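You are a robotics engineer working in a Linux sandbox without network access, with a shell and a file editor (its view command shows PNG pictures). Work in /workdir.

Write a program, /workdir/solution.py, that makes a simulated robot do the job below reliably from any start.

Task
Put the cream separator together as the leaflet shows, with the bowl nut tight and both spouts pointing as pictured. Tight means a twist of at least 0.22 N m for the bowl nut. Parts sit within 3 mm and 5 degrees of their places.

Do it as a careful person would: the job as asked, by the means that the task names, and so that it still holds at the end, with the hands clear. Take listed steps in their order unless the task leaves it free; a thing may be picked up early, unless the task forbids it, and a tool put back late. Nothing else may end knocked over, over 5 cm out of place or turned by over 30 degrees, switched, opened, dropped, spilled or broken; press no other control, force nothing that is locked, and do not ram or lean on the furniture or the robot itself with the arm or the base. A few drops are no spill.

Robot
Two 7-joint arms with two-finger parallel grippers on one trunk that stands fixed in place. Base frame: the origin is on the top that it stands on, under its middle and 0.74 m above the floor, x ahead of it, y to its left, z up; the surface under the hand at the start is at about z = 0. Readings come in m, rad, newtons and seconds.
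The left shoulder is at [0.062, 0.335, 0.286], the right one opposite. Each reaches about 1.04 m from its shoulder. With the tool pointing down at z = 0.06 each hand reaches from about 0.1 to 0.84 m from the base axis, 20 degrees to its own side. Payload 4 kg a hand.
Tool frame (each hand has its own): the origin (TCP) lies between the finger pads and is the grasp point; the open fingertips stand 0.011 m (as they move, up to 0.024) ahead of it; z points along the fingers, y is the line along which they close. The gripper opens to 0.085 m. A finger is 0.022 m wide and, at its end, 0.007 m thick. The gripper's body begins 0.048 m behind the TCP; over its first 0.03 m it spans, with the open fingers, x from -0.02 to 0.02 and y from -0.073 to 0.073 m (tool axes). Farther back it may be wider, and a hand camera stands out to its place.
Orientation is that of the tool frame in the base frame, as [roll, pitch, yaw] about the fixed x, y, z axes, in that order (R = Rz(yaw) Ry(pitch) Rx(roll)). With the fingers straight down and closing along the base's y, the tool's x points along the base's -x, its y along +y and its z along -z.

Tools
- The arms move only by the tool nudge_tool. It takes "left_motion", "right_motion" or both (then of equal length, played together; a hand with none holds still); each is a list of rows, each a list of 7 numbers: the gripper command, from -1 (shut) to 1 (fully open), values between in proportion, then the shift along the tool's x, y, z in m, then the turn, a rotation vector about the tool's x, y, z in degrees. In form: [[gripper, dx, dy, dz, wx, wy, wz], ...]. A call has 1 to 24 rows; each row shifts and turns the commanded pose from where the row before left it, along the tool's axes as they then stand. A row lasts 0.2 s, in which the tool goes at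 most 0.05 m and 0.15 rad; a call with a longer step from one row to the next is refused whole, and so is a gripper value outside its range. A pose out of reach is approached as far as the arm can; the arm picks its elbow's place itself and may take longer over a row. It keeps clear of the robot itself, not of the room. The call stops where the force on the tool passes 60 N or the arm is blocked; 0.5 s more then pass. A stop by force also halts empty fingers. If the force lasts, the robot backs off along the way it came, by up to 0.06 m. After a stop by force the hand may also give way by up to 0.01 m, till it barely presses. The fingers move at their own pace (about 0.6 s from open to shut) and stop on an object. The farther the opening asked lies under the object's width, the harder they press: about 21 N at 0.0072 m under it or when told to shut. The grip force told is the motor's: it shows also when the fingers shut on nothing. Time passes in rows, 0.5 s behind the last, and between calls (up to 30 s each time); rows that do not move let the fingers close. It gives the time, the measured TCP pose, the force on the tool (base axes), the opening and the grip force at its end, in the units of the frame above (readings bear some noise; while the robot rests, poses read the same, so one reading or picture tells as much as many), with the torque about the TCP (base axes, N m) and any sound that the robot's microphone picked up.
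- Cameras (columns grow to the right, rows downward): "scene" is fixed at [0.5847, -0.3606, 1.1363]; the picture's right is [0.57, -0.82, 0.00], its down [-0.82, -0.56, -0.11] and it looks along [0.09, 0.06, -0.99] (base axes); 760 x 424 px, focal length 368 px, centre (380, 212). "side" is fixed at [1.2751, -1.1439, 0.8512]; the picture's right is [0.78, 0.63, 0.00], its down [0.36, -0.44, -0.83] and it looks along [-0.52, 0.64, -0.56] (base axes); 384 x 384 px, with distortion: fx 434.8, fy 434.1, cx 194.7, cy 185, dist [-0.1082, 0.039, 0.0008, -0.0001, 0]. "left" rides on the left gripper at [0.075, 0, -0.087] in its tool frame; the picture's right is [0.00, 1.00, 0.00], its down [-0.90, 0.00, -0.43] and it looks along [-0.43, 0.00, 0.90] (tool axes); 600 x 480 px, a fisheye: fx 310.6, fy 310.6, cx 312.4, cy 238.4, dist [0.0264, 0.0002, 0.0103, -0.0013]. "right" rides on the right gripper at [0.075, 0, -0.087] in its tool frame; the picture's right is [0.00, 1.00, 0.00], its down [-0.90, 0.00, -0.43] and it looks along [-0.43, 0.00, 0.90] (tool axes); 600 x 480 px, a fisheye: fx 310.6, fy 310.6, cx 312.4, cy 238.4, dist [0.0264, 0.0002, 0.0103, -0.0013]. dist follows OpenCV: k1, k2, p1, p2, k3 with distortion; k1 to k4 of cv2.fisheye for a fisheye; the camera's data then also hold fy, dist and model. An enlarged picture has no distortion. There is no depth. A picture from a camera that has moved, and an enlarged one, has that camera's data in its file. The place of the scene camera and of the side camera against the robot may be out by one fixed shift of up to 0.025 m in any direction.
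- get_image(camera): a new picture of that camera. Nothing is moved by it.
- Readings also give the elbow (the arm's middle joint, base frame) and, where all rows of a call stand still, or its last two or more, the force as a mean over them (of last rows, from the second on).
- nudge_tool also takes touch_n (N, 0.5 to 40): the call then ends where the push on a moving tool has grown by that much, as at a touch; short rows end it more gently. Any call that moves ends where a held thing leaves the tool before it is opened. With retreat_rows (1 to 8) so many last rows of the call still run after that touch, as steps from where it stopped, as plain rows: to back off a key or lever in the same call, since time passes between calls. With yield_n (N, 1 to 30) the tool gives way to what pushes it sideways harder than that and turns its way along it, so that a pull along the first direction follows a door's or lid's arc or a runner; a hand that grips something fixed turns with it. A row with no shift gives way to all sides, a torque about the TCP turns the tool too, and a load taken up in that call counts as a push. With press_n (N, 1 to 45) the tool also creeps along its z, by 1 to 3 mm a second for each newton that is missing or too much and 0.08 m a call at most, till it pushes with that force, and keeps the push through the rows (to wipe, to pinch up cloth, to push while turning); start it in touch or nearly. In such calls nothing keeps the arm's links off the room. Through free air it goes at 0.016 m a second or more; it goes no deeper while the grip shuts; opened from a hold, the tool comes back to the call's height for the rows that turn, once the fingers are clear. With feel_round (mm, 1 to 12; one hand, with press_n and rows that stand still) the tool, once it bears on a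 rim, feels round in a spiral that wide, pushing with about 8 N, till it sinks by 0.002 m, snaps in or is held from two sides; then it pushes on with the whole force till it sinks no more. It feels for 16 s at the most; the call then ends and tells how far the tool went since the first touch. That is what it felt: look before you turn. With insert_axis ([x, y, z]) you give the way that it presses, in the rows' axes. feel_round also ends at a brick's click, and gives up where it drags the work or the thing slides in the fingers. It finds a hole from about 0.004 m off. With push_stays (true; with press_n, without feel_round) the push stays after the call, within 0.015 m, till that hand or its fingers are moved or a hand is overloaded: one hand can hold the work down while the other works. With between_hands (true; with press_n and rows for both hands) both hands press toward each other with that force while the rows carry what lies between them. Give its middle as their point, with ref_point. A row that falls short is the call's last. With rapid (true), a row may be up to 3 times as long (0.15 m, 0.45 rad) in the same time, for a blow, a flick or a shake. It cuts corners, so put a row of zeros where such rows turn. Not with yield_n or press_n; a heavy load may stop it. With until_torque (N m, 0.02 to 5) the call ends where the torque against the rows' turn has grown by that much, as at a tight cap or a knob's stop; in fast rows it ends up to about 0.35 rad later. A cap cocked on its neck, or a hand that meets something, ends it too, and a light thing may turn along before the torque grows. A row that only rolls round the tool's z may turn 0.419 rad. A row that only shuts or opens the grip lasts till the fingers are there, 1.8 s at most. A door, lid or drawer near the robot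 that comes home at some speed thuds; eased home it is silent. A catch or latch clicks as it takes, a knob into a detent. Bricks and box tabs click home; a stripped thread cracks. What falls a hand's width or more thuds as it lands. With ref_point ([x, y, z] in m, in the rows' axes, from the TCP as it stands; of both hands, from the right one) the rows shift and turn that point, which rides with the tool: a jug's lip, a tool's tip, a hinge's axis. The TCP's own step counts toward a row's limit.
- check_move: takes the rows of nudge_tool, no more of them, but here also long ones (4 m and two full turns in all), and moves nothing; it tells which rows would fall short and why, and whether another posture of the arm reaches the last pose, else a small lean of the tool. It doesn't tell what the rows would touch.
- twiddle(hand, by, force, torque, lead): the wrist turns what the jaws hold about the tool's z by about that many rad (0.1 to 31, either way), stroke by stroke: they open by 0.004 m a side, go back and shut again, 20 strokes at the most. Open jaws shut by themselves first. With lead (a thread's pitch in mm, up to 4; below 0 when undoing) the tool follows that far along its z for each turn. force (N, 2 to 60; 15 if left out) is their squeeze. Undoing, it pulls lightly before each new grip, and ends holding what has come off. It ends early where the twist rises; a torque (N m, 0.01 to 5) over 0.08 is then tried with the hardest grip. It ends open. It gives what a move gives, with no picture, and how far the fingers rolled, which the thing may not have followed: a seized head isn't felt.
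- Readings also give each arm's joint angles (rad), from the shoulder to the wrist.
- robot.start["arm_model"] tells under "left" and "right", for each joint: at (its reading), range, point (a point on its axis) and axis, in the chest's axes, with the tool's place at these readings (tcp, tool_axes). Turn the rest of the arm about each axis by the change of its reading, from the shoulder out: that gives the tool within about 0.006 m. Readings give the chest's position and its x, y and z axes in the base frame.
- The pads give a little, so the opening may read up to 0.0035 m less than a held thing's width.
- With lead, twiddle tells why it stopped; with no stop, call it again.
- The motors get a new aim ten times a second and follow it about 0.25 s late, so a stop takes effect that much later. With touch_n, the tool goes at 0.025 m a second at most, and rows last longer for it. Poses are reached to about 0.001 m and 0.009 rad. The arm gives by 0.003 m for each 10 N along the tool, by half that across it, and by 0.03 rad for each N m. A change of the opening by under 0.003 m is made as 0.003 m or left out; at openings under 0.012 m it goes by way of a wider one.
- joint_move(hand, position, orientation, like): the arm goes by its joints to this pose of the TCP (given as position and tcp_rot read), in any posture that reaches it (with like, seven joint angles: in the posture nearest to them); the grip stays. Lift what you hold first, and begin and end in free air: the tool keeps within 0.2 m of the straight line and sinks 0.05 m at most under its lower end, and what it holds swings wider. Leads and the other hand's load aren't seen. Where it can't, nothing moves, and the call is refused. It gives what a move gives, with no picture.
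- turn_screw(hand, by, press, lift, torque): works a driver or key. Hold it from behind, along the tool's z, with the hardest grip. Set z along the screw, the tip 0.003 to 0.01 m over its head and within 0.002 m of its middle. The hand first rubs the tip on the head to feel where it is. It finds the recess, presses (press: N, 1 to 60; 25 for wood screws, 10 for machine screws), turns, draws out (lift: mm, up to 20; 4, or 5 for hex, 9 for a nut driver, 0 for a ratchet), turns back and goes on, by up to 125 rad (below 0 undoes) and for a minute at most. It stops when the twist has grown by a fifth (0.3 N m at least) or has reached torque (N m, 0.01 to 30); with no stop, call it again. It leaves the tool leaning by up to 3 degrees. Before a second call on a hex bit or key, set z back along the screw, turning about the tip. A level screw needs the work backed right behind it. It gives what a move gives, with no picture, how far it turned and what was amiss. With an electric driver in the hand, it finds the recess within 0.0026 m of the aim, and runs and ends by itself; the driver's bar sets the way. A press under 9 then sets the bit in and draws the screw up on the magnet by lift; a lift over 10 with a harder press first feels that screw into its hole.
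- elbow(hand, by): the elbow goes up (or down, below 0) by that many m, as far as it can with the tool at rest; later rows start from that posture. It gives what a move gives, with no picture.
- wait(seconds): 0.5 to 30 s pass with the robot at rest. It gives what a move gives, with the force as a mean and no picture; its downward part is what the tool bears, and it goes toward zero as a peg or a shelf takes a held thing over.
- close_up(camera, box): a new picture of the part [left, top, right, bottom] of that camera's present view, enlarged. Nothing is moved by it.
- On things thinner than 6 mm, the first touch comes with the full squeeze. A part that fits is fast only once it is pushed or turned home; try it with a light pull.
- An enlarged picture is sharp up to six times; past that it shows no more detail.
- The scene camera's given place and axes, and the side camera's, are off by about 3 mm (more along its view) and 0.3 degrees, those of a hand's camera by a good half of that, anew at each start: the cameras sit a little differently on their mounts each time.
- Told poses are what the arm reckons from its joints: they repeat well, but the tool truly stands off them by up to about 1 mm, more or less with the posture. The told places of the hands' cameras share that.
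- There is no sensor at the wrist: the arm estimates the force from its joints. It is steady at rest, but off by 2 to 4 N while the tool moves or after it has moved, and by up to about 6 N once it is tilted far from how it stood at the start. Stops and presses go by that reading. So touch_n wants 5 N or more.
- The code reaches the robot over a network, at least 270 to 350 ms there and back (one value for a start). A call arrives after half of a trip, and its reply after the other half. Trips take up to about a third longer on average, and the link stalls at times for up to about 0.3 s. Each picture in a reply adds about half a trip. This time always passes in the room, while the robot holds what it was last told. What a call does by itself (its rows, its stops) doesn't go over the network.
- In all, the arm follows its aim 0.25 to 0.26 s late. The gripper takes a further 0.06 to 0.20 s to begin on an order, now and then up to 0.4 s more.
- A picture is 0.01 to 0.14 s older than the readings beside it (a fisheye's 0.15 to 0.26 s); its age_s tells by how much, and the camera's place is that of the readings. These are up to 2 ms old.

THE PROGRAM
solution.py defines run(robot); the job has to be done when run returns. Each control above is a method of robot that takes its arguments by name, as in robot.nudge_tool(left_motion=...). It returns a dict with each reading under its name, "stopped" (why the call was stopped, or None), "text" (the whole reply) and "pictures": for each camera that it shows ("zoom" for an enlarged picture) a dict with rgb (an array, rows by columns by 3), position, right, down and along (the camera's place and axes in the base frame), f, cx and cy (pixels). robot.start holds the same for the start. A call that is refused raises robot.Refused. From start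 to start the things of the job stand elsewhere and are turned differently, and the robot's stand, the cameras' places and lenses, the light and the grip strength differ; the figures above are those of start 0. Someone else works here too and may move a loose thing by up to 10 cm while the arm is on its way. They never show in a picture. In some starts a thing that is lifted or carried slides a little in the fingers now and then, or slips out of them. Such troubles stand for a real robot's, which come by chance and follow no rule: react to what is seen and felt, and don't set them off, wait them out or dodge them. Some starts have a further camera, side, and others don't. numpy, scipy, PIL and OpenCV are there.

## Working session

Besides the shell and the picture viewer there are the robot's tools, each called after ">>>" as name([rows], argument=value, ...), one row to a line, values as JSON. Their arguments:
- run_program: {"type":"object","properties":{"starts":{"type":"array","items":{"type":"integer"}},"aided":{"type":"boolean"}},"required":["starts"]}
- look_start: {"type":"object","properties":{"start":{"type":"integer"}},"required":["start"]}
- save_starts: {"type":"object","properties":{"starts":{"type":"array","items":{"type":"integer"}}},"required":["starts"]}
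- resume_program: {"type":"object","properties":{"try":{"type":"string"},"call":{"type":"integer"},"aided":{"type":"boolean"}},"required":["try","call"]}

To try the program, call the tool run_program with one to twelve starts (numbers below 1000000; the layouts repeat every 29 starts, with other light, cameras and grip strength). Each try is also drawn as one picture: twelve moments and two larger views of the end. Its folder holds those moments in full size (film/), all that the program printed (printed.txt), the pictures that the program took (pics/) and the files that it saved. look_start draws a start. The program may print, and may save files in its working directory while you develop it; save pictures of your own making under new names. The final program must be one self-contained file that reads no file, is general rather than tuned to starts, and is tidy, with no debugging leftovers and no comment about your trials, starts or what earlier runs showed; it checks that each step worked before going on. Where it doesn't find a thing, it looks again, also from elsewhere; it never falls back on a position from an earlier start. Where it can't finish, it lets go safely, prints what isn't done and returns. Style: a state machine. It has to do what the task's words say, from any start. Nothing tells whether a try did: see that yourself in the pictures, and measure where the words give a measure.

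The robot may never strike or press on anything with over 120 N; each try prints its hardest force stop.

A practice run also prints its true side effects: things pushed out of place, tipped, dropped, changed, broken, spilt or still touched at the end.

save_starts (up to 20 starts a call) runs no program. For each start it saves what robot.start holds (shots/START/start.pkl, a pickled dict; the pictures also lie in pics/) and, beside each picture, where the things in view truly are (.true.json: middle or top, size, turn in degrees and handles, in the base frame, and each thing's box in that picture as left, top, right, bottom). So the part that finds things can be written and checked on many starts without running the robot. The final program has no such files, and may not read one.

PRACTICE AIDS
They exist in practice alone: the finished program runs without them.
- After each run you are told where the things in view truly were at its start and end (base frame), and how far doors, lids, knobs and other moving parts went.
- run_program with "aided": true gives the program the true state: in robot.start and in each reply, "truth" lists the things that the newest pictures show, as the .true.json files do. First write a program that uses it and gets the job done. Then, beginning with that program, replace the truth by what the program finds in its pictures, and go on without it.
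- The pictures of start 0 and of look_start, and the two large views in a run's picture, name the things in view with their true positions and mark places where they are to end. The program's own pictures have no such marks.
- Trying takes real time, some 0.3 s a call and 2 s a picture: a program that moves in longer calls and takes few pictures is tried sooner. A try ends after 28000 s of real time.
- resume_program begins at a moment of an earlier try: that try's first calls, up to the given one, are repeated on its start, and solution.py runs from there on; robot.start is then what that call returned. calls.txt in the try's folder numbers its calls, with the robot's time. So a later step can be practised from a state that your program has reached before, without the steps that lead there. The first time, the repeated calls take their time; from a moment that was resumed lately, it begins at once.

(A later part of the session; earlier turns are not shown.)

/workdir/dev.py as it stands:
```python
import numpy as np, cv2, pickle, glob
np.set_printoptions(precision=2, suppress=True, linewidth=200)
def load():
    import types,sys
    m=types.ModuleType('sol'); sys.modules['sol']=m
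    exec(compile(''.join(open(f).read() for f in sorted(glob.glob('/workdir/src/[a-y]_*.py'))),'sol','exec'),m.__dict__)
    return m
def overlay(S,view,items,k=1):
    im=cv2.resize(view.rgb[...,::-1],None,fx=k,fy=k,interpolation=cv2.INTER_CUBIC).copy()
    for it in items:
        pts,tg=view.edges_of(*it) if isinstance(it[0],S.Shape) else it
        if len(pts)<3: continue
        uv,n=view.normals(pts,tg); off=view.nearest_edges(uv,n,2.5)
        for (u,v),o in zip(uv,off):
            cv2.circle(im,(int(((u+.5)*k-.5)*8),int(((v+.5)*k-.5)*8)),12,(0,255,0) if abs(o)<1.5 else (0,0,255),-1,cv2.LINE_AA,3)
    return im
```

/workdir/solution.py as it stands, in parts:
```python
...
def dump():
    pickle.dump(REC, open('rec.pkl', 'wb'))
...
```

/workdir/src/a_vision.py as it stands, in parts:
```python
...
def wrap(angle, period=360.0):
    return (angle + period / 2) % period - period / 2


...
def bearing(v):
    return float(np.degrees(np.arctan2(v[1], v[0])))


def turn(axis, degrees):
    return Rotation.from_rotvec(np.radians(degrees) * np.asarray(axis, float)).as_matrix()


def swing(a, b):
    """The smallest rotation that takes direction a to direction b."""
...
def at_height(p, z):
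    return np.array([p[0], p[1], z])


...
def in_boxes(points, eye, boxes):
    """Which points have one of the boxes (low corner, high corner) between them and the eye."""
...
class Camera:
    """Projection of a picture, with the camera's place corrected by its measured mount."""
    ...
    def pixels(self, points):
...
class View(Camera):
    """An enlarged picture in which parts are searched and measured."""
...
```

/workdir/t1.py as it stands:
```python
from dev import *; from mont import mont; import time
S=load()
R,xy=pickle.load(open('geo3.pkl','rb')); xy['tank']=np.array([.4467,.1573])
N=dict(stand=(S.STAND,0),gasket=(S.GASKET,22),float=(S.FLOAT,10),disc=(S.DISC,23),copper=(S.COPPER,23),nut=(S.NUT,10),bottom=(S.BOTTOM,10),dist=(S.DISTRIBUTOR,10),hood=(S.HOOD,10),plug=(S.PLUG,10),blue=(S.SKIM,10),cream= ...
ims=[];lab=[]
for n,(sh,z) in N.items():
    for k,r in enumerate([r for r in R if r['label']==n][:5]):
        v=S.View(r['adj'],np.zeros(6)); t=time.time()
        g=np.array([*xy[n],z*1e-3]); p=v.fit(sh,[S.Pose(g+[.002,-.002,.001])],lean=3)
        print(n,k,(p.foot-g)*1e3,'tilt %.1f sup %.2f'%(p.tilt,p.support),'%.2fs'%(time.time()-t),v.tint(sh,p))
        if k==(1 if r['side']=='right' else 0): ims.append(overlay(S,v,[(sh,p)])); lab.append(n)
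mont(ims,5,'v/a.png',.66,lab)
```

View /workdir/start0/pics/000_scene.png

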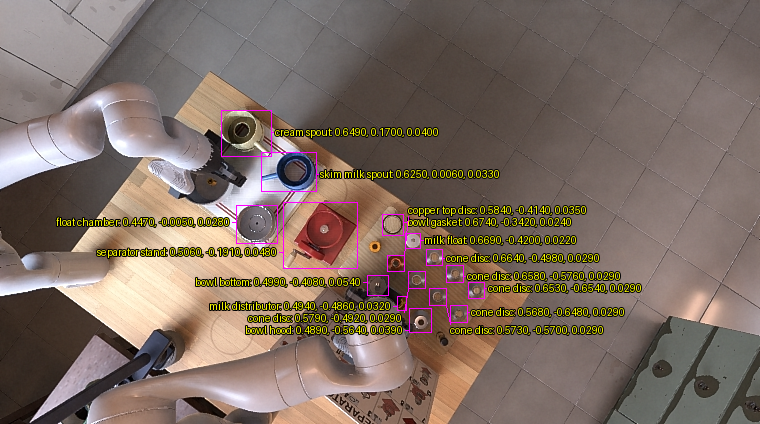

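```bash
cd /workdir && python3 t1.py | tail -n 14; cat solution.py; ls v; python3 -c "
import pickle
R,xy=pickle.load(open('geo3.pkl','rb'))
print(xy)
from collections import Counter
print(Counter((r['label'],r['side']) for r in R))
"; cat shots/1/pics/000_scene.true.json | head -c 2500
```

```text
cream 1 [ 0.65 -0.83 -1.26] tilt 0.3 sup 0.59 0.11s [ 0.06 -0.25  5.21]
cream 2 [-1.22 -0.18 -1.19] tilt 0.4 sup 0.67 0.11s [ 0.15 -0.42  5.02]
cream 3 [ 0.91  0.23 -1.7 ] tilt 0.5 sup 0.59 0.10s [ 0.12 -0.4   4.99]
cream 4 [-1.37  0.28 -0.88] tilt 0.3 sup 0.68 0.10s [ 0.14 -0.42  4.94]
chamber 0 [-0.03  0.05 -0.53] tilt 0.4 sup 0.73 0.12s [ 0.15 -0.19  5.18]
chamber 1 [ 1.17 -0.19 -2.03] tilt 0.2 sup 0.65 0.12s [ 0.1 -0.1  4.7]
chamber 2 [-0.15  0.31 -1.01] tilt 0.2 sup 0.71 0.10s [ 0.14 -0.17  5.02]
chamber 3 [-0.16 -0.04 -0.88] tilt 0.6 sup 0.72 0.12s [ 0.03 -0.18  5.54]
chamber 4 [-0.16  0.34 -0.52] tilt 0.4 sup 0.77 0.12s [ 0.05 -0.15  5.51]
tank 0 [ 0.24 -0.65 -4.69] tilt 0.3 sup 0.47 0.09s [ 0.14 -0.15  5.04]
tank 1 [ 2.42  0.21 -2.99] tilt 0.2 sup 0.69 0.10s [ 0.11 -0.11  5.35]
tank 2 [-2.18  0.11 -2.82] tilt 0.2 sup 0.55 0.10s [ 0.01 -0.11  5.52]
tank 3 [-1.78 -2.42 -3.36] tilt 4.1 sup 0.56 0.09s [ 0.13 -0.14  4.53]
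tank 4 [-0.36  3.85 -4.24] tilt 4.2 sup 0.63 0.10s [ 0.13 -0.15  4.68]
import numpy as np, cv2, pickle
from scipy.spatial.transform import Rotation as Rot

DOWN = np.diag([-1.0, 1.0, -1.0])
def Rz(d): return Rot.from_euler('z', d, degrees=True).as_matrix()
def Ry(d): return Rot.from_euler('y', d, degrees=True).as_matrix()
def Rx(d): return Rot.from_euler('x', d, degrees=True).as_matrix()
def gcmd(w): return float(np.clip(w / 0.085 * 2 - 1, -1, 1))

class Arm:
    def __init__(s, robot, side, rep):
        s.robot, s.side, s.g = robot, side, 1.0
        s.take(rep)
    def take(s, r):
        s.r = r
        s.p = np.array(r[s.side + '_position'], float)
        s.R = Rot.from_euler('xyz', r[s.side + '_tcp_rot']).as_matrix()
        s.f = np.array(r[s.side + '_ft_force'], float)
        s.w = r[s.side + '_width']
        return r
    def rows(s, wps, step=0.045, astep=0.14):
        p, R, out = s.p.copy(), s.R.copy(), []
        for q, Q in wps:
            q = np.array(q, float); Q = R if Q is None else Q
            rv = Rot.from_matrix(R.T @ Q).as_rotvec()
            n = max(1, int(np.ceil(np.linalg.norm(q - p) / step)), int(np.ceil(np.linalg.norm(rv) / astep)))
            d = (q - p) / n
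            for i in range(n):
                out.append([s.g, *map(float, R.T @ d), *map(float, np.degrees(rv / n))])
                R = R @ Rot.from_rotvec(rv / n).as_matrix()
            p = q
        return out
    def play(s, rows, **kw):
        for i in range(0, len(rows), 24):
            r = s.take(s.robot.nudge_tool(**{s.side + '_motion': rows[i:i + 24]}, **kw))
            if r['stopped']:
                print('STOP', r['stopped']); break
        return r
    def go(s, q, Q=None, step=0.045, **kw):
        return s.play(s.rows([(q, Q)], step), **kw)
    def grip(s, w, **kw):
        s.g = gcmd(w)
        return s.play([[s.g, 0, 0, 0, 0, 0, 0]], **kw)
def brief(r, side='right'):
    return {k.replace(side + '_', ''): v for k, v in r.items() if k.startswith(side) or k in ('time', 'stopped')}

def project(pic, P):
    d = np.atleast_2d(np.asarray(P, float)) - pic['position']
    x, y, z = d @ pic['right'], d @ pic['down'], d @ pic['along']
    if pic.get('model') == 'fisheye':
        r = np.hypot(x, y) + 1e-12; t = np.arctan2(r, z); k = pic['dist']
        td = t * (1 + k[0] * t**2 + k[1] * t**4 + k[2] * t**6 + k[3] * t**8)
        u, v = x / r * td, y / r * td
    else:
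        u, v = x / z, y / z
        if pic.get('model') == 'radial':
            k = pic['dist']; r2 = u * u + v * v; m = 1 + k[0] * r2 + k[1] * r2**2 + k[4] * r2**3
            u, v = u * m + 2 * k[2] * u * v + k[3] * (r2 + 2 * u * u), v * m + k[2] * (r2 + 2 * v * v) + 2 * k[3] * u * v
    return np.stack([pic['cx'] + pic['f'] * u, pic['cy'] + pic.get('fy', pic['f']) * v], -1)

def handcam(a):
    s = a.robot.start['pictures'].get(a.side) if 'pictures' in a.robot.start else None
    c = dict(f=310.6, cx=312.4, cy=238.4, dist=[0.0264, 0.0002, 0.0103, -0.0013], model='fisheye')
    if s: c = {k: s[k] for k in ('f', 'cx', 'cy', 'dist', 'model', 'fy')}
    c.update(position=a.p + a.R @ [0.075, 0, -0.087], right=a.R @ [0, 1, 0], down=a.R @ [-0.902, 0, -0.431], along=a.R @ [-0.431, 0, 0.902])
    return c
def zoom(a, P, rad):
    c = handcam(a)
    pts = np.array(P) + rad * np.array([[1, 0, 0], [-1, 0, 0], [0, 1, 0], [0, -1, 0], [0, 0, 1], [0, 0, -1]])
    uv = project(c, pts); lo, hi = uv.min(0), uv.max(0)
    box = [int(max(0, lo[0])), int(max(0, lo[1])), int(min(600, hi[0])), int(min(480, hi[1]))]
    r = a.robot.close_up(camera=a.side, box=box)
    return r
def campose(target, dist, yaw, elev):
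    """tool pose such that the camera looks at target from dist; yaw: heading of view; elev: degrees below horizontal"""
    R = Rz(yaw) @ Ry(-(64.5 - elev)) @ DOWN
    along = R @ [-0.431, 0, 0.902]
    return np.array(target) - along * dist - R @ [0.075, 0, -0.087], R

REC = []
def rec(a, label, r, key='zoom'):
    REC.append(dict(label=label, side=a.side, pic=r['pictures'][key], p=a.p.copy(), R=a.R.copy(), w=a.w, q=a.r[a.side + '_joint angles']))
def dump():
    pickle.dump(REC, open('rec.pkl', 'wb'))
def settle(a, p, R):
    a.go(p, R)
    a.take(a.robot.wait(seconds=0.5))
def run(robot):
    a = Arm(robot, 'right', robot.start)
    l = Arm(robot, 'left', robot.start)
    a.go([0.56, -0.45, 0.3], Rz(90) @ DOWN)
    p, R = campose([0.35, -0.33, 0.05], 0.27, 180, 35)
    a.go(a.p, Rz(180) @ DOWN)
    settle(a, p, R)
    rec(a, 'leaf', robot.get_image(camera='right'), 'right')
    rec(a, 'leaf', zoom(a, [0.35, -0.33, 0.05], 0.1))
    a.go([0.55, -0.25, 0.2], Rz(180) @ DOWN)
    Q = Rx(-75) @ DOWN
    l.go([0.5, 0.05, 0.3], Q)
    rec(l, 'grip', zoom(l, a.p + [0, 0, 0.06], 0.13))
    a.grip(0.049)
    a.go([0.55, -0.25, 0.2], Rz(90) @ DOWN)
    rec(l, 'grip', zoom(l, a.p + [0, 0, 0.06], 0.13))
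    dump()
a.png
b.png
c.png
{'stand': array([ 0.54159878, -0.18898977]), 'gasket': array([ 0.65302814, -0.3333356 ]), 'float': array([ 0.64823546, -0.41112329]), 'disc': array([ 0.64373462, -0.48890312]), 'copper': array([ 0.56369019, -0.40593888]), 'nut': array([ 0.56834493, -0.32834397]), 'bottom': array([ 0.47870425, -0.40093573]), 'dist': array([ 0.47418814, -0.47857987]), 'hood': array([ 0.46958256, -0.55640511]), 'plug': array([ 0.465 , -0.6343]), 'blue': array([ 0.63695414, -0.01405147]), 'cream': array([0.62216184, 0.19235838]), 'chamber': array([ 0.44097094, -0.02990268]), 'tank': array([0.445, 0.16 ])}
Counter({('stand', 'right'): 5, ('gasket', 'right'): 5, ('float', 'right'): 5, ('copper', 'right'): 5, ('nut', 'right'): 5, ('bottom', 'right'): 5, ('dist', 'right'): 5, ('hood', 'right'): 5, ('plug', 'right'): 5, ('blue', 'left'): 5, ('cream', 'left'): 5, ('chamber', 'left'): 5, ('tank', 'left'): 5, ('disc', 'right'): 4, ('stand', 'left'): 2})
{"time_s": 0.0, "things": [{"name": "separator stand", "centre": [0.5, -0.19, 0.048], "size": [0.136, 0.21, 0.096], "yaw": 90.0, "tilt": 0, "foot_top_z": [0.0, 0.096], "box": [358, 131, 414, 222]}, {"name": "bowl bottom", "centre": [0.48, -0.402, 0.054], "size": [0.062, 0.062, 0.087], "yaw": 86.0, "tilt": 0, "foot_top_z": [0.01, 0.097], "box": [291, 154, 316, 180]}, {"name": "bowl gasket", "centre": [0.654, -0.335, 0.024], "size": [0.061, 0.061, 0.004], "yaw": 86.0, "tilt": 0, "foot_top_z": [0.022, 0.026], "box": [313, 224, 338, 248]}, {"name": "milk distributor", "centre": [0.475, -0.48, 0.032], "size": [0.047, 0.047, 0.044], "yaw": 86.0, "tilt": 0, "foot_top_z": [0.01, 0.055], "box": [264, 156, 283, 174]}, {"name": "cone disc", "centre": [0.555, -0.563, 0.029], "size": [0.049, 0.049, 0.012], "yaw": 86.0, "tilt": 0, "foot_top_z":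 [0.023, 0.035], "box": [226, 183, 246, 202]}, {"name": "cone disc", "centre": [0.55, -0.641, 0.029], "size": [0.049, 0.049, 0.012], "yaw": 86.0, "tilt": 0, "foot_top_z": [0.023, 0.035], "box": [195, 180, 215, 199]}, {"name": "cone disc", "centre": [0.56, -0.485, 0.029], "size": [0.049, 0.049, 0.012], "yaw": 86.0, "tilt": 0, "foot_top_z": [0.023, 0.035], "box": [257, 186, 277, 205]}, {"name": "cone disc", "centre": [0.635, -0.646, 0.029], "size": [0.049, 0.049, 0.012], "yaw": 86.0, "tilt": 0, "foot_top_z": [0.023, 0.035], "box": [189, 212, 209, 232]}, {"name": "cone disc", "centre": [0.64, -0.568, 0.029], "size": [0.049, 0.049, 0.012], "yaw": 86.0, "tilt": 0, "foot_top_z": [0.023, 0.035], "box": [220, 216, 241, 235]}, {"name": "cone disc", "centre": [0.645, -0.491, 0.029], "size": [0.049, 0.049, 0.012], "yaw": 86.0, "tilt": 0, "foot_top_z": [0.023, 0.035], "box": [252, 219, 272, 239]}, {"name": "copper top disc", "centre": [0.565, -0.407, 0.035], "size": [0.049, 0.049, 0.024], "yaw": 86.0, "tilt": 0, "foot_top_z": [0.023, 0.048], "box": [289, 190, 308, 209]}, {"name": "bowl hood", "centre": [0.47, -0.558, 0.039], "size": [0.06, 0.06, 0.058], "yaw": 86.0, "tilt": 0, "foot_top_z": [0.01, 0.068], "box": [228, 146, 255, 173]}, {"name": "skim milk spout", "centre": [0.619, 0.003, 0.033], "size": [0.165, 0.116, 0.046], "yaw": 143.0, "tilt": 0, "foot_top_z": [0.01, 0.056], "box": [433, 202, 486, 260]}, {"name": "cream spout", "centre": [0.623, 0.168, 0.04], "size": [0.165, 0.116, 0.06], "yaw": -90.0, "tilt": 0, "foot_top_z": [0.01, 0.07], "box": [497, 208, 569, 258]}, {"name": "float chamber", "centre": [0.443, -0.029, 0.028], "size": [0
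```

View /workdir/v/a.png

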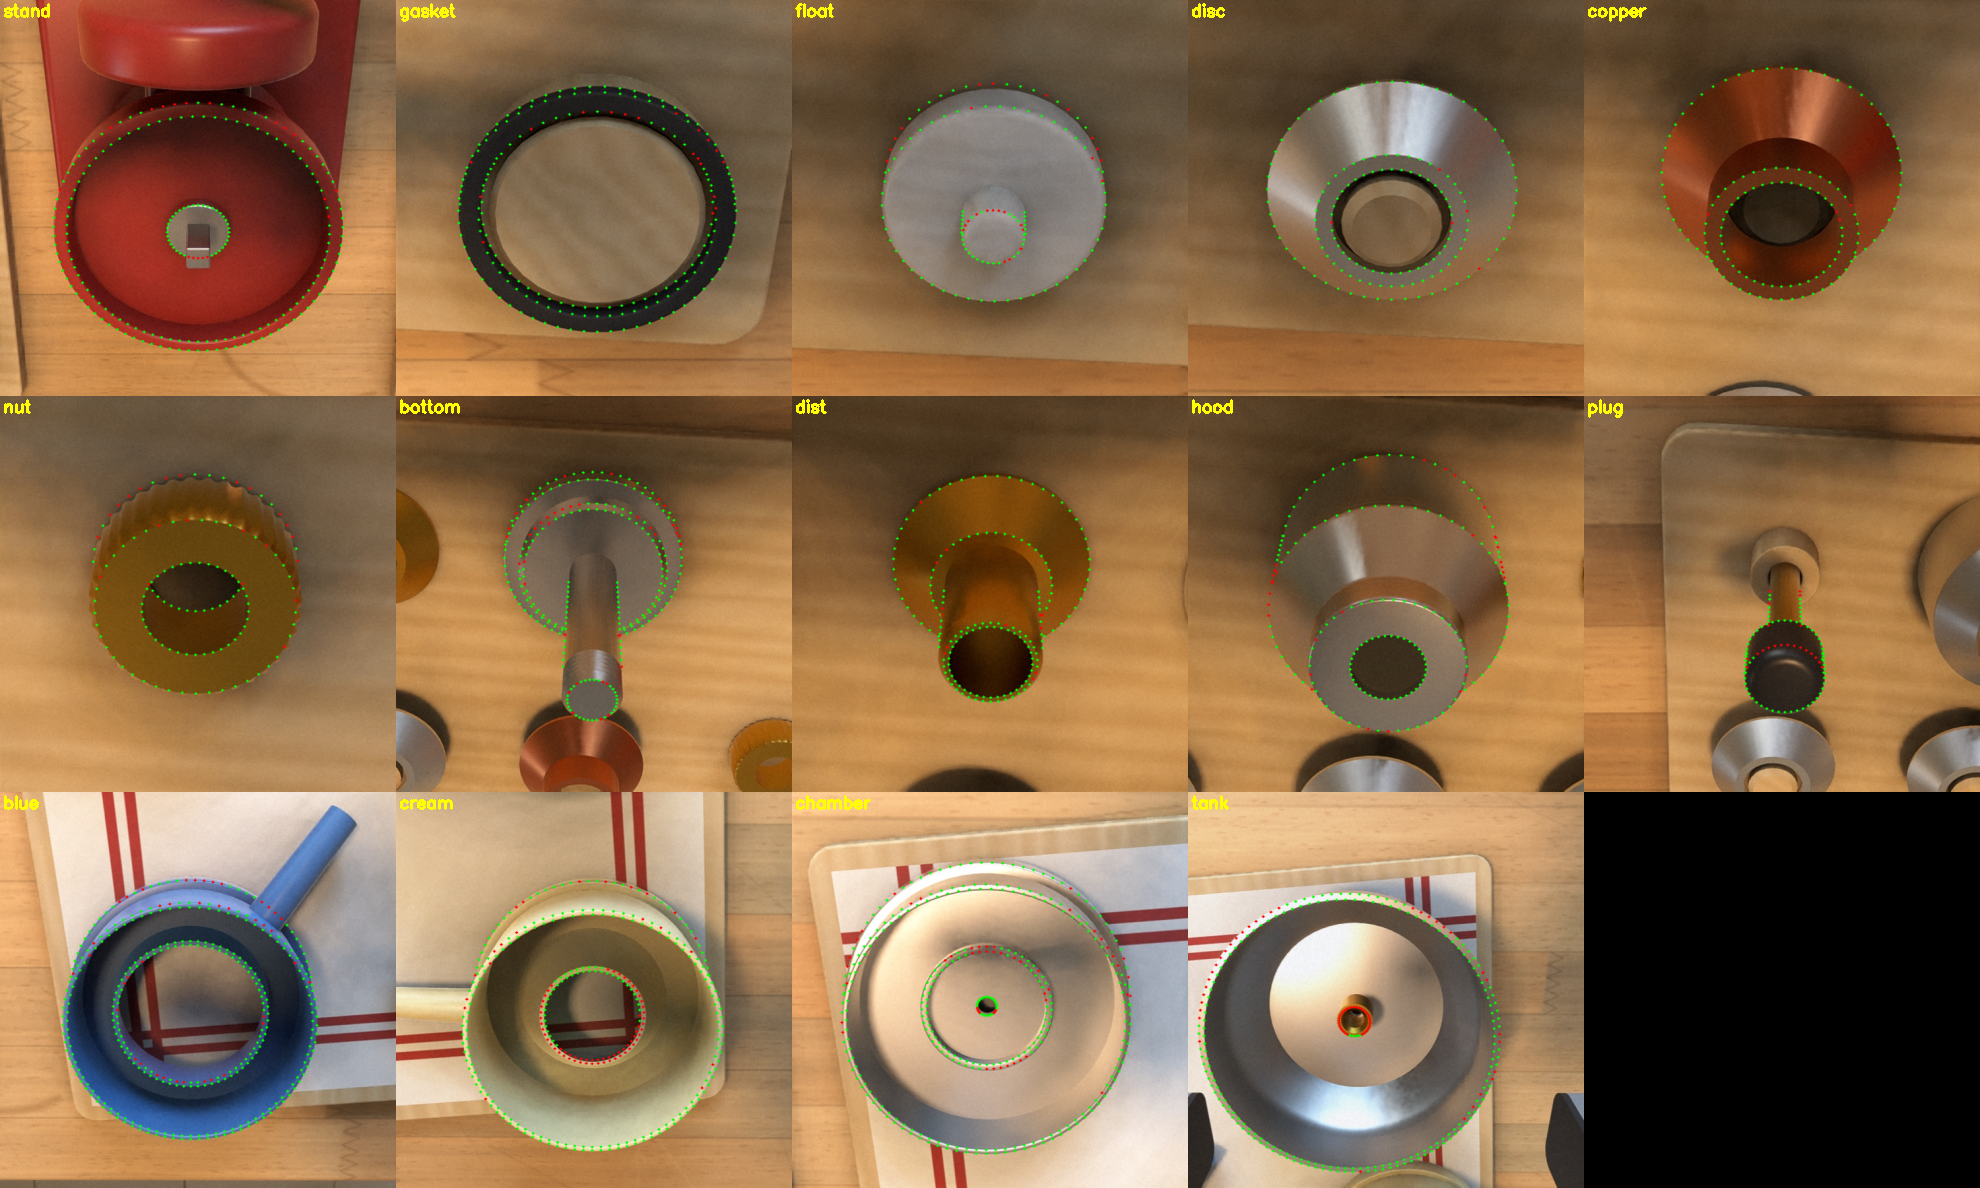

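View /workdir/start0/pics/000_side.png

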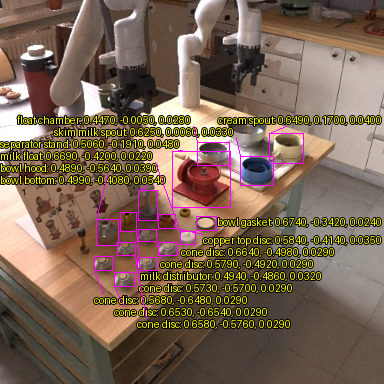

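```bash
cd /workdir && ls runs/008_start1/pics | head -5; cat runs/008_start1/pics/$(ls runs/008_start1/pics | grep json | sed -n 6p); echo; head -20 runs/008_start1/calls.txt | cut -c1-220
cat > src/c_hand.py <<'EOF'


# ------------------------------------------------------------------- hands

DOWN = np.diag([-1.0, 1.0, -1.0])
FULLY_OPEN = 85 * MM
CAMERA_IN_TOOL = np.array([0.075, 0.0, -0.087])


def attitude(yaw, lean=0.0):
    """Tool axes with the fingers down and the camera facing yaw; lean raises the camera's gaze."""
    return turn(UP, yaw) @ DOWN @ turn([0, 1, 0], -lean)


def tip_and_yaw(axes):
    """Tool axes as a tipping of the fingers (rotation vector) and a yaw within the wrist's range."""
    tip = swing(-UP, axes[:, 2])
    return Rotation.from_matrix(tip).as_rotvec(), wrap(bearing(-(tip.T @ axes)[:, 0]) - 137) + 137


def fingertips(width):
    """How far the fingertips stand ahead of the TCP at an opening."""
    return np.interp(width / MM, [16, 34, 49, 61, 85], [24.0, 23.0, 21.0, 18.4, 11.0]) * MM


def gripper_boxes(width):
    """The gripper at an opening as boxes in the tool's frame."""
    w, tip = width / 2 / MM, fingertips(width) / MM
    one_side = [((-11, w, tip - 38), (11, w + 8, tip)),
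                ((-14, w, tip - 46), (14, w + 22, tip - 34)),
                ((-18, w, tip - 62), (18, w + 33, tip - 44)),
                ((-20, 0, -110), (20, 62 + w / 4, tip - 68))]
    boxes = one_side + [((a, -e, c), (d, -b, f)) for (a, b, c), (d, e, f) in one_side]
    return np.array(boxes + [((-60, -40, -130), (45, 40, -76)), ((60, -16, -110), (92, 16, -72))]) * MM


class Interrupted(Exception):
    """A move ended early."""


class Hand:
    """One arm with its gripper and its camera."""

    def __init__(self, robot, side):
        self.robot, self.side = robot, side
        self.mount = np.zeros(6)
        self.lens = robot.start["pictures"][side]
        self.read(robot.start)
        self.lens_axes = self.axes.T @ np.array([self.lens[k] for k in ("right", "down", "along")]).T
        self.opening = FULLY_OPEN

    def read(self, reply):
        self.place = np.array(reply[f"{self.side}_position"], float)
        self.axes = Rotation.from_euler("xyz", reply[f"{self.side}_tcp_rot"]).as_matrix()
        self.width = reply[f"{self.side}_width"]
        self.force = np.array(reply[f"{self.side}_ft_force"], float)
        self.torque = np.array(reply[f"{self.side}_wrist_torque"], float)
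        self.joints = np.array(reply[f"{self.side}_joint angles"], float)
        self.reply = reply
        return reply["stopped"] if "stopped" in reply else None

    @property
    def yaw(self):
        return tip_and_yaw(self.axes)[1]

    def row(self, shift=(0, 0, 0), rotation=(0, 0, 0)):
        return [float(np.clip(2 * self.opening / FULLY_OPEN - 1, -1, 1)), *map(float, shift), *map(float, rotation)]

    def rows(self, stops, pace):
        """Rows that lead through the stops (place, axes) at up to pace metres a row."""
        rows, place, axes = [], self.place, self.axes
        for goal, goal_axes in stops:
            start, (tip, yaw), (goal_tip, goal_yaw) = place, tip_and_yaw(axes), tip_and_yaw(goal_axes)
            angle = np.hypot(np.radians(goal_yaw - yaw), np.linalg.norm(goal_tip - tip))
            count = int(max(np.linalg.norm(goal - place) / pace, angle / 0.12)) + 1
            for share in np.arange(1, count + 1) / count:
                next_place = start + share * (goal - start)
                next_axes = (Rotation.from_rotvec(tip + share * (goal_tip - tip)).as_matrix()
                             @ attitude(yaw + share * (goal_yaw - yaw)))
                rows.append(self.row((next_place - place) @ axes,
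                                     Rotation.from_matrix(axes.T @ next_axes).as_rotvec(degrees=True)))
                place, axes = next_place, next_axes
        return rows

    def play(self, rows, **options):
        """Plays rows; gives the reason if they were stopped."""
        for first in range(0, len(rows), 24):
            stop = self.read(self.robot.nudge_tool(**{f"{self.side}_motion": rows[first:first + 24]}, **options))
            if stop:
                return stop
        return None

    def travel(self, *stops, pace=0.04):
        """Moves through free air."""
        stop = self.play(self.rows(stops, pace) + [self.row()])
        if stop:
            raise Interrupted(stop)

    def settle(self, place, axes, within=0.35 * MM):
        """Moves to a pose and corrects until the readings are there."""
        for _ in range(4):
            twist = Rotation.from_matrix(self.axes.T @ axes).magnitude()
            if np.linalg.norm(place - self.place) < within and twist < 0.012:
                break
            self.travel((place, axes), pace=0.02)

    def feel(self, place, pace=3 * MM, force=6.0):
        """Moves to a place unless it touches something; tells whether it did."""
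        return bool(self.play(self.rows([(place, self.axes)], pace), touch_n=force))

    def grip(self, opening):
        self.opening = float(np.clip(opening, 0, FULLY_OPEN))
        self.play([self.row()])

    def rest(self, seconds=0.5):
        self.read(self.robot.wait(seconds=seconds))

    def stance(self, target, axes, distance, slant=15.0):
        """The place from which the camera sees the target at a distance, slant degrees off the tool's z."""
        return target - axes @ (CAMERA_IN_TOOL + distance * turn([0, 1, 0], -slant) @ UP)

    def picture(self, centre, radius):
        """An enlarged picture of what lies within the radius of a point."""
        right, down, along = (self.axes @ self.lens_axes).T
        camera = Camera({**self.lens, "position": self.place + self.axes @ CAMERA_IN_TOOL,
                         "right": right, "down": down, "along": along}, self.mount)
        uv = camera.pixels(centre + radius * np.vstack([camera.axes.T[:2], -camera.axes.T[:2]]))
        side = int(np.clip(np.ptp(uv, axis=0).max(), 90, camera.size.min()))
        corner = np.clip((uv.min(0) + uv.max(0) - side) / 2, 0, camera.size - side).astype(int)
        reply = self.robot.close_up(camera=self.side, box=[*corner.tolist(), *(corner + side).tolist()])
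        self.read(reply)
        return reply["pictures"]["zoom"]

    def view(self, centre, radius):
        picture = self.picture(centre, radius)
        place, axes, boxes = self.place, self.axes, gripper_boxes(self.width)[[0, 1, 4, 5]]
        boxes += np.array([-1.5 * MM, 1.5 * MM])[:, None]
        return View(picture, self.mount,
                    lambda points, eye: in_boxes((points - place) @ axes, (eye - place) @ axes, boxes))
EOF
cat > build.py <<'EOF'
import sys,glob
src=''.join(open(f).read() for f in sorted(glob.glob('/workdir/src/[a-y]_*.py')))
for f in sys.argv[1:]: src+='\n\n'+open(f).read()
compile(src,'solution.py','exec')
open('/workdir/solution.py','w').write(src)
print(len(src.splitlines()),'lines')
EOF
mkdir -p x; cat > x/e1.py <<'EOF'
import pickle
REC=[]
def rec(h,label,pic): REC.append(dict(label=label,side=h.side,pic=pic,p=h.place,R=h.axes,w=h.width,q=h.joints))
def run(robot):
    r,l=Hand(robot,'right'),Hand(robot,'left')
    for h,y in ((r,-0.42),(l,0.30)):
        h.travel((at_height(h.place,max(h.place[2],0.40)),h.axes))
    if r.joints[6]>0:
        r.read(robot.joint_move(hand='right',position=[0.5,-0.42,0.40],orientation=[np.pi,0,np.pi],like=[0.53,0.33,1.13,1.45,-0.3,1.55,-2.56]))
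        print(r.joints)
    l.travel((np.array([0.40,0.42,0.36]),attitude(60)))
    for y in (-0.62,-0.41,-0.19):
        A=attitude(90)
        r.travel((r.stance(np.array([0.56,y,0]),A,0.42,5),A))
        for x in (0.46,0.66):
            rec(r,'survey',r.picture(np.array([x,y,0.02]),0.16))
    c=np.array([0.541,-0.19,0.08])
    for yaw,d in ((90,0.19),(180,0.19),(270,0.19),(200,0.30),(20,0.28),(20,0.19)):
        A=attitude(yaw); p=r.stance(c,A,d,20); r.travel((p,A)); e=r.place-p
        rec(r,'calib',r.picture(c,0.068)); print(yaw,(e*1e3).round(1),r.joints.round(2),r.reply.get("right joints allow a turn about the tool's z of"))
    A=attitude(135);p=r.stance(c,A,0.15,25); r.travel((p,A))
    rec(r,'spindle',r.picture(c+[0,0,0.012],0.018))
    r.travel((np.array([0.45,-0.50,0.36]),attitude(135)))
    for y in (0.22,0.0):
        A=attitude(90)
        l.travel((l.stance(np.array([0.54,y,0]),A,0.42,5),A))
        for x in (0.44,0.64):
            rec(l,'survey',l.picture(np.array([x,y,0.02]),0.18))
    for yaw,d in ((90,0.19),(180,0.19),(270,0.19),(200,0.28),(20,0.26)):
        A=attitude(yaw); p=l.stance(c,A,d,20); l.travel((p,A)); e=l.place-p
        rec(l,'calib',l.picture(c,0.068)); print(yaw,(e*1e3).round(1),l.joints.round(2),l.reply.get("left joints allow a turn about the tool's z of"))
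    pickle.dump(REC,open('rec.pkl','wb'))
EOF
python3 build.py x/e1.py
```

```text
000_left.json
000_left.png
000_right.json
000_right.png
000_scene.json
{"position": [0.6226, -0.3197, 0.2634], "right": [-0.0043, 1.0, 0.0002], "down": [0.9973, 0.0043, 0.0737], "along": [0.0737, 0.0005, -0.9973], "f": 1647.8, "cx": 407.7, "cy": 221.4, "age_s": 0.218}
1 2.2 s nudge_tool
2 3.7 s nudge_tool
3 5.2 s nudge_tool
4 6.8 s nudge_tool
5 8.1 s wait
6 8.4 s close_up
7 10.8 s nudge_tool
8 12.1 s wait
9 12.5 s close_up
10 14.3 s nudge_tool
11 15.7 s wait
12 16.1 s close_up
13 17.4 s nudge_tool
14 18.9 s wait
15 19.2 s close_up
16 21.1 s nudge_tool
17 22.4 s wait
18 22.8 s close_up
19 24.4 s nudge_tool
20 25.8 s wait
612 lines
```

>>> run_program(starts=[1,13,10,21,4,7])

```text
start 1: the program crashed; ended at 11 s after 5 calls; force stops 0; side effects: none; picture: runs/011_start1/film.png
truly, at the start (base frame, m): separator stand middle [0.5, -0.19, 0.048], turned 90.0 degrees; bowl bottom middle [0.48, -0.402, 0.054], turned 86.0 degrees; bowl gasket middle [0.654, -0.335, 0.024], turned 86.0 degrees; milk distributor middle [0.475, -0.48, 0.032], turned 86.0 degrees; cone disc middle [0.555, -0.563, 0.029], turned 86.0 degrees; cone disc middle [0.55, -0.641, 0.029], turned 86.0 degrees; cone disc middle [0.56, -0.485, 0.029], turned 86.0 degrees; cone disc middle [0.635, -0.646, 0.029], turned 86.0 degrees; cone disc middle [0.64, -0.568, 0.029], turned 86.0 degrees; cone disc middle [0.645, -0.491, 0.029], turned 86.0 degrees; copper top disc middle [0.565, -0.407, 0.035], turned 86.0 degrees; bowl hood middle [0.47, -0.558, 0.039], turned 86.0 degrees; skim milk spout middle [0.619, 0.003, 0.033], turned 143.0 degrees; cream spout middle [0.623, 0.168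, 0.04], turned -90.0 degrees; float chamber middle [0.443, -0.029, 0.028], turned 95.0 degrees; milk float middle [0.649, -0.413, 0.022], turned 86.0 degrees
truly, at the end (base frame, m): separator stand middle [0.5, -0.19, 0.048], turned 90.0 degrees; bowl bottom middle [0.48, -0.402, 0.054], turned 86.0 degrees; bowl gasket middle [0.654, -0.335, 0.024], turned 86.0 degrees; milk distributor middle [0.475, -0.48, 0.032], turned 86.0 degrees; cone disc middle [0.555, -0.563, 0.029], turned 86.0 degrees; cone disc middle [0.55, -0.641, 0.029], turned 86.0 degrees; cone disc middle [0.56, -0.485, 0.029], turned 86.0 degrees; cone disc middle [0.635, -0.646, 0.029], turned 86.0 degrees; cone disc middle [0.64, -0.568, 0.029], turned 86.0 degrees; cone disc middle [0.645, -0.491, 0.029], turned 86.0 degrees; copper top disc middle [0.565, -0.407, 0.035], turned 86.0 degrees; bowl hood middle [0.47, -0.558, 0.039], turned 86.0 degrees; skim milk spout middle [0.619, 0.003, 0.033], turned 143.0 degrees; cream spout middle [0.623, 0.168, 0.04], turned -90.0 degrees; float chamber middle [0.443, -0.029, 0.028], turned 95.0 degrees; milk float middle [0.649, -0.413, 0.022], turned 86.0 degrees
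Traceback (most recent call last):
  File "solution.py", line 596, in run
    rec(r,'survey',r.picture(np.array([x,y,0.02]),0.16))
                   ~~~~~~~~~^^^^^^^^^^^^^^^^^^^^^^^^^^^
  File "solution.py", line 570, in picture
    self.read(reply)
    ~~~~~~~~~^^^^^^^
  File "solution.py", line 492, in read
    self.place = np.array(reply[f"{self.side}_position"], float)
                          ~~~~~^^^^^^^^^^^^^^^^^^^^^^^^^
KeyError: 'right_position'

start 13: the program crashed; ended at 26 s after 6 calls; force stops 0; side effects: none; picture: runs/011_start13/film.png
truly, at the start (base frame, m): separator stand middle [0.5, -0.19, 0.048], turned 90.0 degrees; bowl bottom middle [0.502, -0.409, 0.054], turned 89.0 degrees; bowl gasket middle [0.673, -0.333, 0.024], turned 89.0 degrees; milk distributor middle [0.501, -0.487, 0.032], turned 89.0 degrees; cone disc middle [0.585, -0.566, 0.029], turned 89.0 degrees; cone disc middle [0.584, -0.644, 0.029], turned 89.0 degrees; cone disc middle [0.586, -0.488, 0.029], turned 89.0 degrees; cone disc middle [0.669, -0.645, 0.029], turned 89.0 degrees; cone disc middle [0.67, -0.567, 0.029], turned 89.0 degrees; cone disc middle [0.671, -0.489, 0.029], turned 89.0 degrees; copper top disc middle [0.587, -0.41, 0.035], turned 89.0 degrees; bowl hood middle [0.5, -0.565, 0.039], turned 89.0 degrees; skim milk spout middle [0.618, 0.007, 0.033], turned 137.0 degrees; cream spout middle [0.639, 0.171, 0.04], turned -96.0 degrees; float chamber middle [0.44, -0.006, 0.028], turned 89.0 degrees; milk float middle [0.672, -0.411, 0.022], turned 89.0 degrees
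truly, at the end (base frame, m): separator stand middle [0.5, -0.19, 0.048], turned 90.0 degrees; bowl bottom middle [0.502, -0.409, 0.054], turned 89.0 degrees; bowl gasket middle [0.673, -0.333, 0.024], turned 89.0 degrees; milk distributor middle [0.501, -0.487, 0.032], turned 89.0 degrees; cone disc middle [0.585, -0.566, 0.029], turned 89.0 degrees; cone disc middle [0.584, -0.644, 0.029], turned 89.0 degrees; cone disc middle [0.586, -0.488, 0.029], turned 89.0 degrees; cone disc middle [0.669, -0.645, 0.029], turned 89.0 degrees; cone disc middle [0.67, -0.567, 0.029], turned 89.0 degrees; cone disc middle [0.671, -0.489, 0.029], turned 89.0 degrees; copper top disc middle [0.587, -0.41, 0.035], turned 89.0 degrees; bowl hood middle [0.5, -0.565, 0.039], turned 89.0 degrees; skim milk spout middle [0.618, 0.007, 0.033], turned 137.0 degrees; cream spout middle [0.639, 0.171, 0.04], turned -96.0 degrees; float chamber middle [0.44, -0.006, 0.028], turned 89.0 degrees; milk float middle [0.672, -0.411, 0.022], turned 89.0 degrees
[ 0.447  0.461  1.145  1.189 -0.424  1.738 -2.557]
Traceback (most recent call last):
  File "solution.py", line 596, in run
    rec(r,'survey',r.picture(np.array([x,y,0.02]),0.16))
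                   ~~~~~~~~~^^^^^^^^^^^^^^^^^^^^^^^^^^^
  File "solution.py", line 570, in picture
    self.read(reply)
    ~~~~~~~~~^^^^^^^
  File "solution.py", line 492, in read
    self.place = np.array(reply[f"{self.side}_position"], float)
                          ~~~~~^^^^^^^^^^^^^^^^^^^^^^^^^
KeyError: 'right_position'

start 10: the program crashed; ended at 11 s after 5 calls; force stops 0; side effects: none; picture: runs/011_start10/film.png
truly, at the start (base frame, m): separator stand middle [0.5, -0.19, 0.048], turned 90.0 degrees; bowl bottom middle [0.508, -0.403, 0.054], turned 86.0 degrees; bowl gasket middle [0.684, -0.337, 0.024], turned 86.0 degrees; milk distributor middle [0.503, -0.481, 0.032], turned 86.0 degrees; cone disc middle [0.582, -0.564, 0.029], turned 86.0 degrees; cone disc middle [0.576, -0.642, 0.029], turned 86.0 degrees; cone disc middle [0.588, -0.487, 0.029], turned 86.0 degrees; cone disc middle [0.661, -0.648, 0.029], turned 86.0 degrees; cone disc middle [0.667, -0.57, 0.029], turned 86.0 degrees; cone disc middle [0.672, -0.493, 0.029], turned 86.0 degrees; copper top disc middle [0.593, -0.409, 0.035], turned 86.0 degrees; bowl hood middle [0.497, -0.558, 0.039], turned 86.0 degrees; skim milk spout middle [0.617, 0.005, 0.033], turned 137.0 degrees; cream spout middle [0.639, 0.169, 0.04], turned -96.0 degrees; float chamber middle [0.439, -0.008, 0.028], turned 89.0 degrees; milk float middle [0.678, -0.415, 0.022], turned 86.0 degrees
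truly, at the end (base frame, m): separator stand middle [0.5, -0.19, 0.048], turned 90.0 degrees; bowl bottom middle [0.508, -0.403, 0.054], turned 86.0 degrees; bowl gasket middle [0.684, -0.337, 0.024], turned 86.0 degrees; milk distributor middle [0.503, -0.481, 0.032], turned 86.0 degrees; cone disc middle [0.582, -0.564, 0.029], turned 86.0 degrees; cone disc middle [0.576, -0.642, 0.029], turned 86.0 degrees; cone disc middle [0.588, -0.487, 0.029], turned 86.0 degrees; cone disc middle [0.661, -0.648, 0.029], turned 86.0 degrees; cone disc middle [0.667, -0.57, 0.029], turned 86.0 degrees; cone disc middle [0.672, -0.493, 0.029], turned 86.0 degrees; copper top disc middle [0.593, -0.409, 0.035], turned 86.0 degrees; bowl hood middle [0.497, -0.558, 0.039], turned 86.0 degrees; skim milk spout middle [0.617, 0.005, 0.033], turned 137.0 degrees; cream spout middle [0.639, 0.169, 0.04], turned -96.0 degrees; float chamber middle [0.439, -0.008, 0.028], turned 89.0 degrees; milk float middle [0.678, -0.415, 0.022], turned 86.0 degrees
Traceback (most recent call last):
  File "solution.py", line 596, in run
    rec(r,'survey',r.picture(np.array([x,y,0.02]),0.16))
                   ~~~~~~~~~^^^^^^^^^^^^^^^^^^^^^^^^^^^
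  File "solution.py", line 570, in picture
    self.read(reply)
    ~~~~~~~~~^^^^^^^
  File "solution.py", line 492, in read
    self.place = np.array(reply[f"{self.side}_position"], float)
                          ~~~~~^^^^^^^^^^^^^^^^^^^^^^^^^
KeyError: 'right_position'

start 21: the program crashed; ended at 26 s after 6 calls; force stops 0; side effects: none; picture: runs/011_start21/film.png
truly, at the start (base frame, m): separator stand middle [0.5, -0.19, 0.048], turned 90.0 degrees; bowl bottom middle [0.487, -0.406, 0.054], turned 89.0 degrees; bowl gasket middle [0.658, -0.332, 0.024], turned 89.0 degrees; milk distributor middle [0.485, -0.484, 0.032], turned 89.0 degrees; cone disc middle [0.568, -0.564, 0.029], turned 89.0 degrees; cone disc middle [0.566, -0.642, 0.029], turned 89.0 degrees; cone disc middle [0.57, -0.486, 0.029], turned 89.0 degrees; cone disc middle [0.651, -0.644, 0.029], turned 89.0 degrees; cone disc middle [0.653, -0.566, 0.029], turned 89.0 degrees; cone disc middle [0.655, -0.488, 0.029], turned 89.0 degrees; copper top disc middle [0.572, -0.408, 0.035], turned 89.0 degrees; bowl hood middle [0.483, -0.562, 0.039], turned 89.0 degrees; skim milk spout middle [0.618, -0.004, 0.033], turned 140.0 degrees; cream spout middle [0.63, 0.161, 0.04], turned -93.0 degrees; float chamber middle [0.441, -0.027, 0.028], turned 92.0 degrees; milk float middle [0.657, -0.41, 0.022], turned 89.0 degrees
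truly, at the end (base frame, m): separator stand middle [0.5, -0.19, 0.048], turned 90.0 degrees; bowl bottom middle [0.487, -0.406, 0.054], turned 89.0 degrees; bowl gasket middle [0.658, -0.332, 0.024], turned 89.0 degrees; milk distributor middle [0.485, -0.484, 0.032], turned 89.0 degrees; cone disc middle [0.568, -0.564, 0.029], turned 89.0 degrees; cone disc middle [0.566, -0.642, 0.029], turned 89.0 degrees; cone disc middle [0.57, -0.486, 0.029], turned 89.0 degrees; cone disc middle [0.651, -0.644, 0.029], turned 89.0 degrees; cone disc middle [0.653, -0.566, 0.029], turned 89.0 degrees; cone disc middle [0.655, -0.488, 0.029], turned 89.0 degrees; copper top disc middle [0.572, -0.408, 0.035], turned 89.0 degrees; bowl hood middle [0.483, -0.562, 0.039], turned 89.0 degrees; skim milk spout middle [0.618, -0.004, 0.033], turned 140.0 degrees; cream spout middle [0.63, 0.161, 0.04], turned -93.0 degrees; float chamber middle [0.441, -0.027, 0.028], turned 92.0 degrees; milk float middle [0.657, -0.41, 0.022], turned 89.0 degrees
[ 0.447  0.461  1.141  1.187 -0.421  1.738 -2.56 ]
Traceback (most recent call last):
  File "solution.py", line 596, in run
    rec(r,'survey',r.picture(np.array([x,y,0.02]),0.16))
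                   ~~~~~~~~~^^^^^^^^^^^^^^^^^^^^^^^^^^^
  File "solution.py", line 570, in picture
    self.read(reply)
    ~~~~~~~~~^^^^^^^
  File "solution.py", line 492, in read
    self.place = np.array(reply[f"{self.side}_position"], float)
                          ~~~~~^^^^^^^^^^^^^^^^^^^^^^^^^
KeyError: 'right_position'

start 4: the program crashed; ended at 10 s after 5 calls; force stops 0; side effects: none; picture: runs/011_start4/film.png
truly, at the start (base frame, m): separator stand middle [0.5, -0.188, 0.048], turned 91.0 degrees; bowl bottom middle [0.508, -0.41, 0.054], turned 87.0 degrees; bowl gasket middle [0.681, -0.34, 0.024], turned 87.0 degrees; milk distributor middle [0.504, -0.487, 0.032], turned 87.0 degrees; cone disc middle [0.585, -0.569, 0.029], turned 87.0 degrees; cone disc middle [0.581, -0.647, 0.029], turned 87.0 degrees; cone disc middle [0.589, -0.492, 0.029], turned 87.0 degrees; cone disc middle [0.666, -0.651, 0.029], turned 87.0 degrees; cone disc middle [0.67, -0.574, 0.029], turned 87.0 degrees; cone disc middle [0.674, -0.496, 0.029], turned 87.0 degrees; copper top disc middle [0.593, -0.414, 0.035], turned 87.0 degrees; bowl hood middle [0.5, -0.565, 0.039], turned 87.0 degrees; skim milk spout middle [0.634, -0.005, 0.033], turned 138.0 degrees; cream spout middle [0.652, 0.16, 0.04], turned -95.0 degrees; float chamber middle [0.457, -0.022, 0.028], turned 90.0 degrees; milk float middle [0.678, -0.418, 0.022], turned 87.0 degrees
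truly, at the end (base frame, m): separator stand middle [0.5, -0.188, 0.048], turned 91.0 degrees; bowl bottom middle [0.508, -0.41, 0.054], turned 87.0 degrees; bowl gasket middle [0.681, -0.34, 0.024], turned 87.0 degrees; milk distributor middle [0.504, -0.487, 0.032], turned 87.0 degrees; cone disc middle [0.585, -0.569, 0.029], turned 87.0 degrees; cone disc middle [0.581, -0.647, 0.029], turned 87.0 degrees; cone disc middle [0.589, -0.492, 0.029], turned 87.0 degrees; cone disc middle [0.666, -0.651, 0.029], turned 87.0 degrees; cone disc middle [0.67, -0.574, 0.029], turned 87.0 degrees; cone disc middle [0.674, -0.496, 0.029], turned 87.0 degrees; copper top disc middle [0.593, -0.414, 0.035], turned 87.0 degrees; bowl hood middle [0.5, -0.565, 0.039], turned 87.0 degrees; skim milk spout middle [0.634, -0.005, 0.033], turned 138.0 degrees; cream spout middle [0.652, 0.16, 0.04], turned -95.0 degrees; float chamber middle [0.457, -0.022, 0.028], turned 90.0 degrees; milk float middle [0.678, -0.418, 0.022], turned 87.0 degrees
Traceback (most recent call last):
  File "solution.py", line 596, in run
    rec(r,'survey',r.picture(np.array([x,y,0.02]),0.16))
                   ~~~~~~~~~^^^^^^^^^^^^^^^^^^^^^^^^^^^
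  File "solution.py", line 570, in picture
    self.read(reply)
    ~~~~~~~~~^^^^^^^
  File "solution.py", line 492, in read
    self.place = np.array(reply[f"{self.side}_position"], float)
                          ~~~~~^^^^^^^^^^^^^^^^^^^^^^^^^
KeyError: 'right_position'

start 7: the program crashed; ended at 11 s after 5 calls; force stops 0; side effects: none; picture: runs/011_start7/film.png
truly, at the start (base frame, m): separator stand middle [0.492, -0.19, 0.048], turned 90.0 degrees; bowl bottom middle [0.495, -0.412, 0.054], turned 90.0 degrees; bowl gasket middle [0.665, -0.334, 0.024], turned 90.0 degrees; milk distributor middle [0.495, -0.49, 0.032], turned 90.0 degrees; cone disc middle [0.58, -0.568, 0.029], turned 90.0 degrees; cone disc middle [0.58, -0.646, 0.029], turned 90.0 degrees; cone disc middle [0.58, -0.49, 0.029], turned 90.0 degrees; cone disc middle [0.665, -0.646, 0.029], turned 90.0 degrees; cone disc middle [0.665, -0.568, 0.029], turned 90.0 degrees; cone disc middle [0.665, -0.49, 0.029], turned 90.0 degrees; copper top disc middle [0.58, -0.412, 0.035], turned 90.0 degrees; bowl hood middle [0.495, -0.568, 0.039], turned 90.0 degrees; skim milk spout middle [0.647, -0.002, 0.033], turned 142.0 degrees; cream spout middle [0.654, 0.164, 0.04], turned -91.0 degrees; float chamber middle [0.471, -0.031, 0.028], turned 94.0 degrees; milk float middle [0.665, -0.412, 0.022], turned 90.0 degrees
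truly, at the end (base frame, m): separator stand middle [0.492, -0.19, 0.048], turned 90.0 degrees; bowl bottom middle [0.495, -0.412, 0.054], turned 90.0 degrees; bowl gasket middle [0.665, -0.334, 0.024], turned 90.0 degrees; milk distributor middle [0.495, -0.49, 0.032], turned 90.0 degrees; cone disc middle [0.58, -0.568, 0.029], turned 90.0 degrees; cone disc middle [0.58, -0.646, 0.029], turned 90.0 degrees; cone disc middle [0.58, -0.49, 0.029], turned 90.0 degrees; cone disc middle [0.665, -0.646, 0.029], turned 90.0 degrees; cone disc middle [0.665, -0.568, 0.029], turned 90.0 degrees; cone disc middle [0.665, -0.49, 0.029], turned 90.0 degrees; copper top disc middle [0.58, -0.412, 0.035], turned 90.0 degrees; bowl hood middle [0.495, -0.568, 0.039], turned 90.0 degrees; skim milk spout middle [0.647, -0.002, 0.033], turned 142.0 degrees; cream spout middle [0.654, 0.164, 0.04], turned -91.0 degrees; float chamber middle [0.471, -0.031, 0.028], turned 94.0 degrees; milk float middle [0.665, -0.412, 0.022], turned 90.0 degrees
Traceback (most recent call last):
  File "solution.py", line 596, in run
    rec(r,'survey',r.picture(np.array([x,y,0.02]),0.16))
                   ~~~~~~~~~^^^^^^^^^^^^^^^^^^^^^^^^^^^
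  File "solution.py", line 570, in picture
    self.read(reply)
    ~~~~~~~~~^^^^^^^
  File "solution.py", line 492, in read
    self.place = np.array(reply[f"{self.side}_position"], float)
                          ~~~~~^^^^^^^^^^^^^^^^^^^^^^^^^
KeyError: 'right_position'
```

```bash
cd /workdir && python3 - <<'EOF'
s=open('src/c_hand.py').read()
s=s.replace("""        self.read(reply)
        return reply["pictures"]["zoom"]""","""        return reply["pictures"]["zoom"]""")
open('src/c_hand.py','w').write(s)
EOF
python3 build.py x/e1.py; rm -rf runs/011_*
```

```text
611 lines
```

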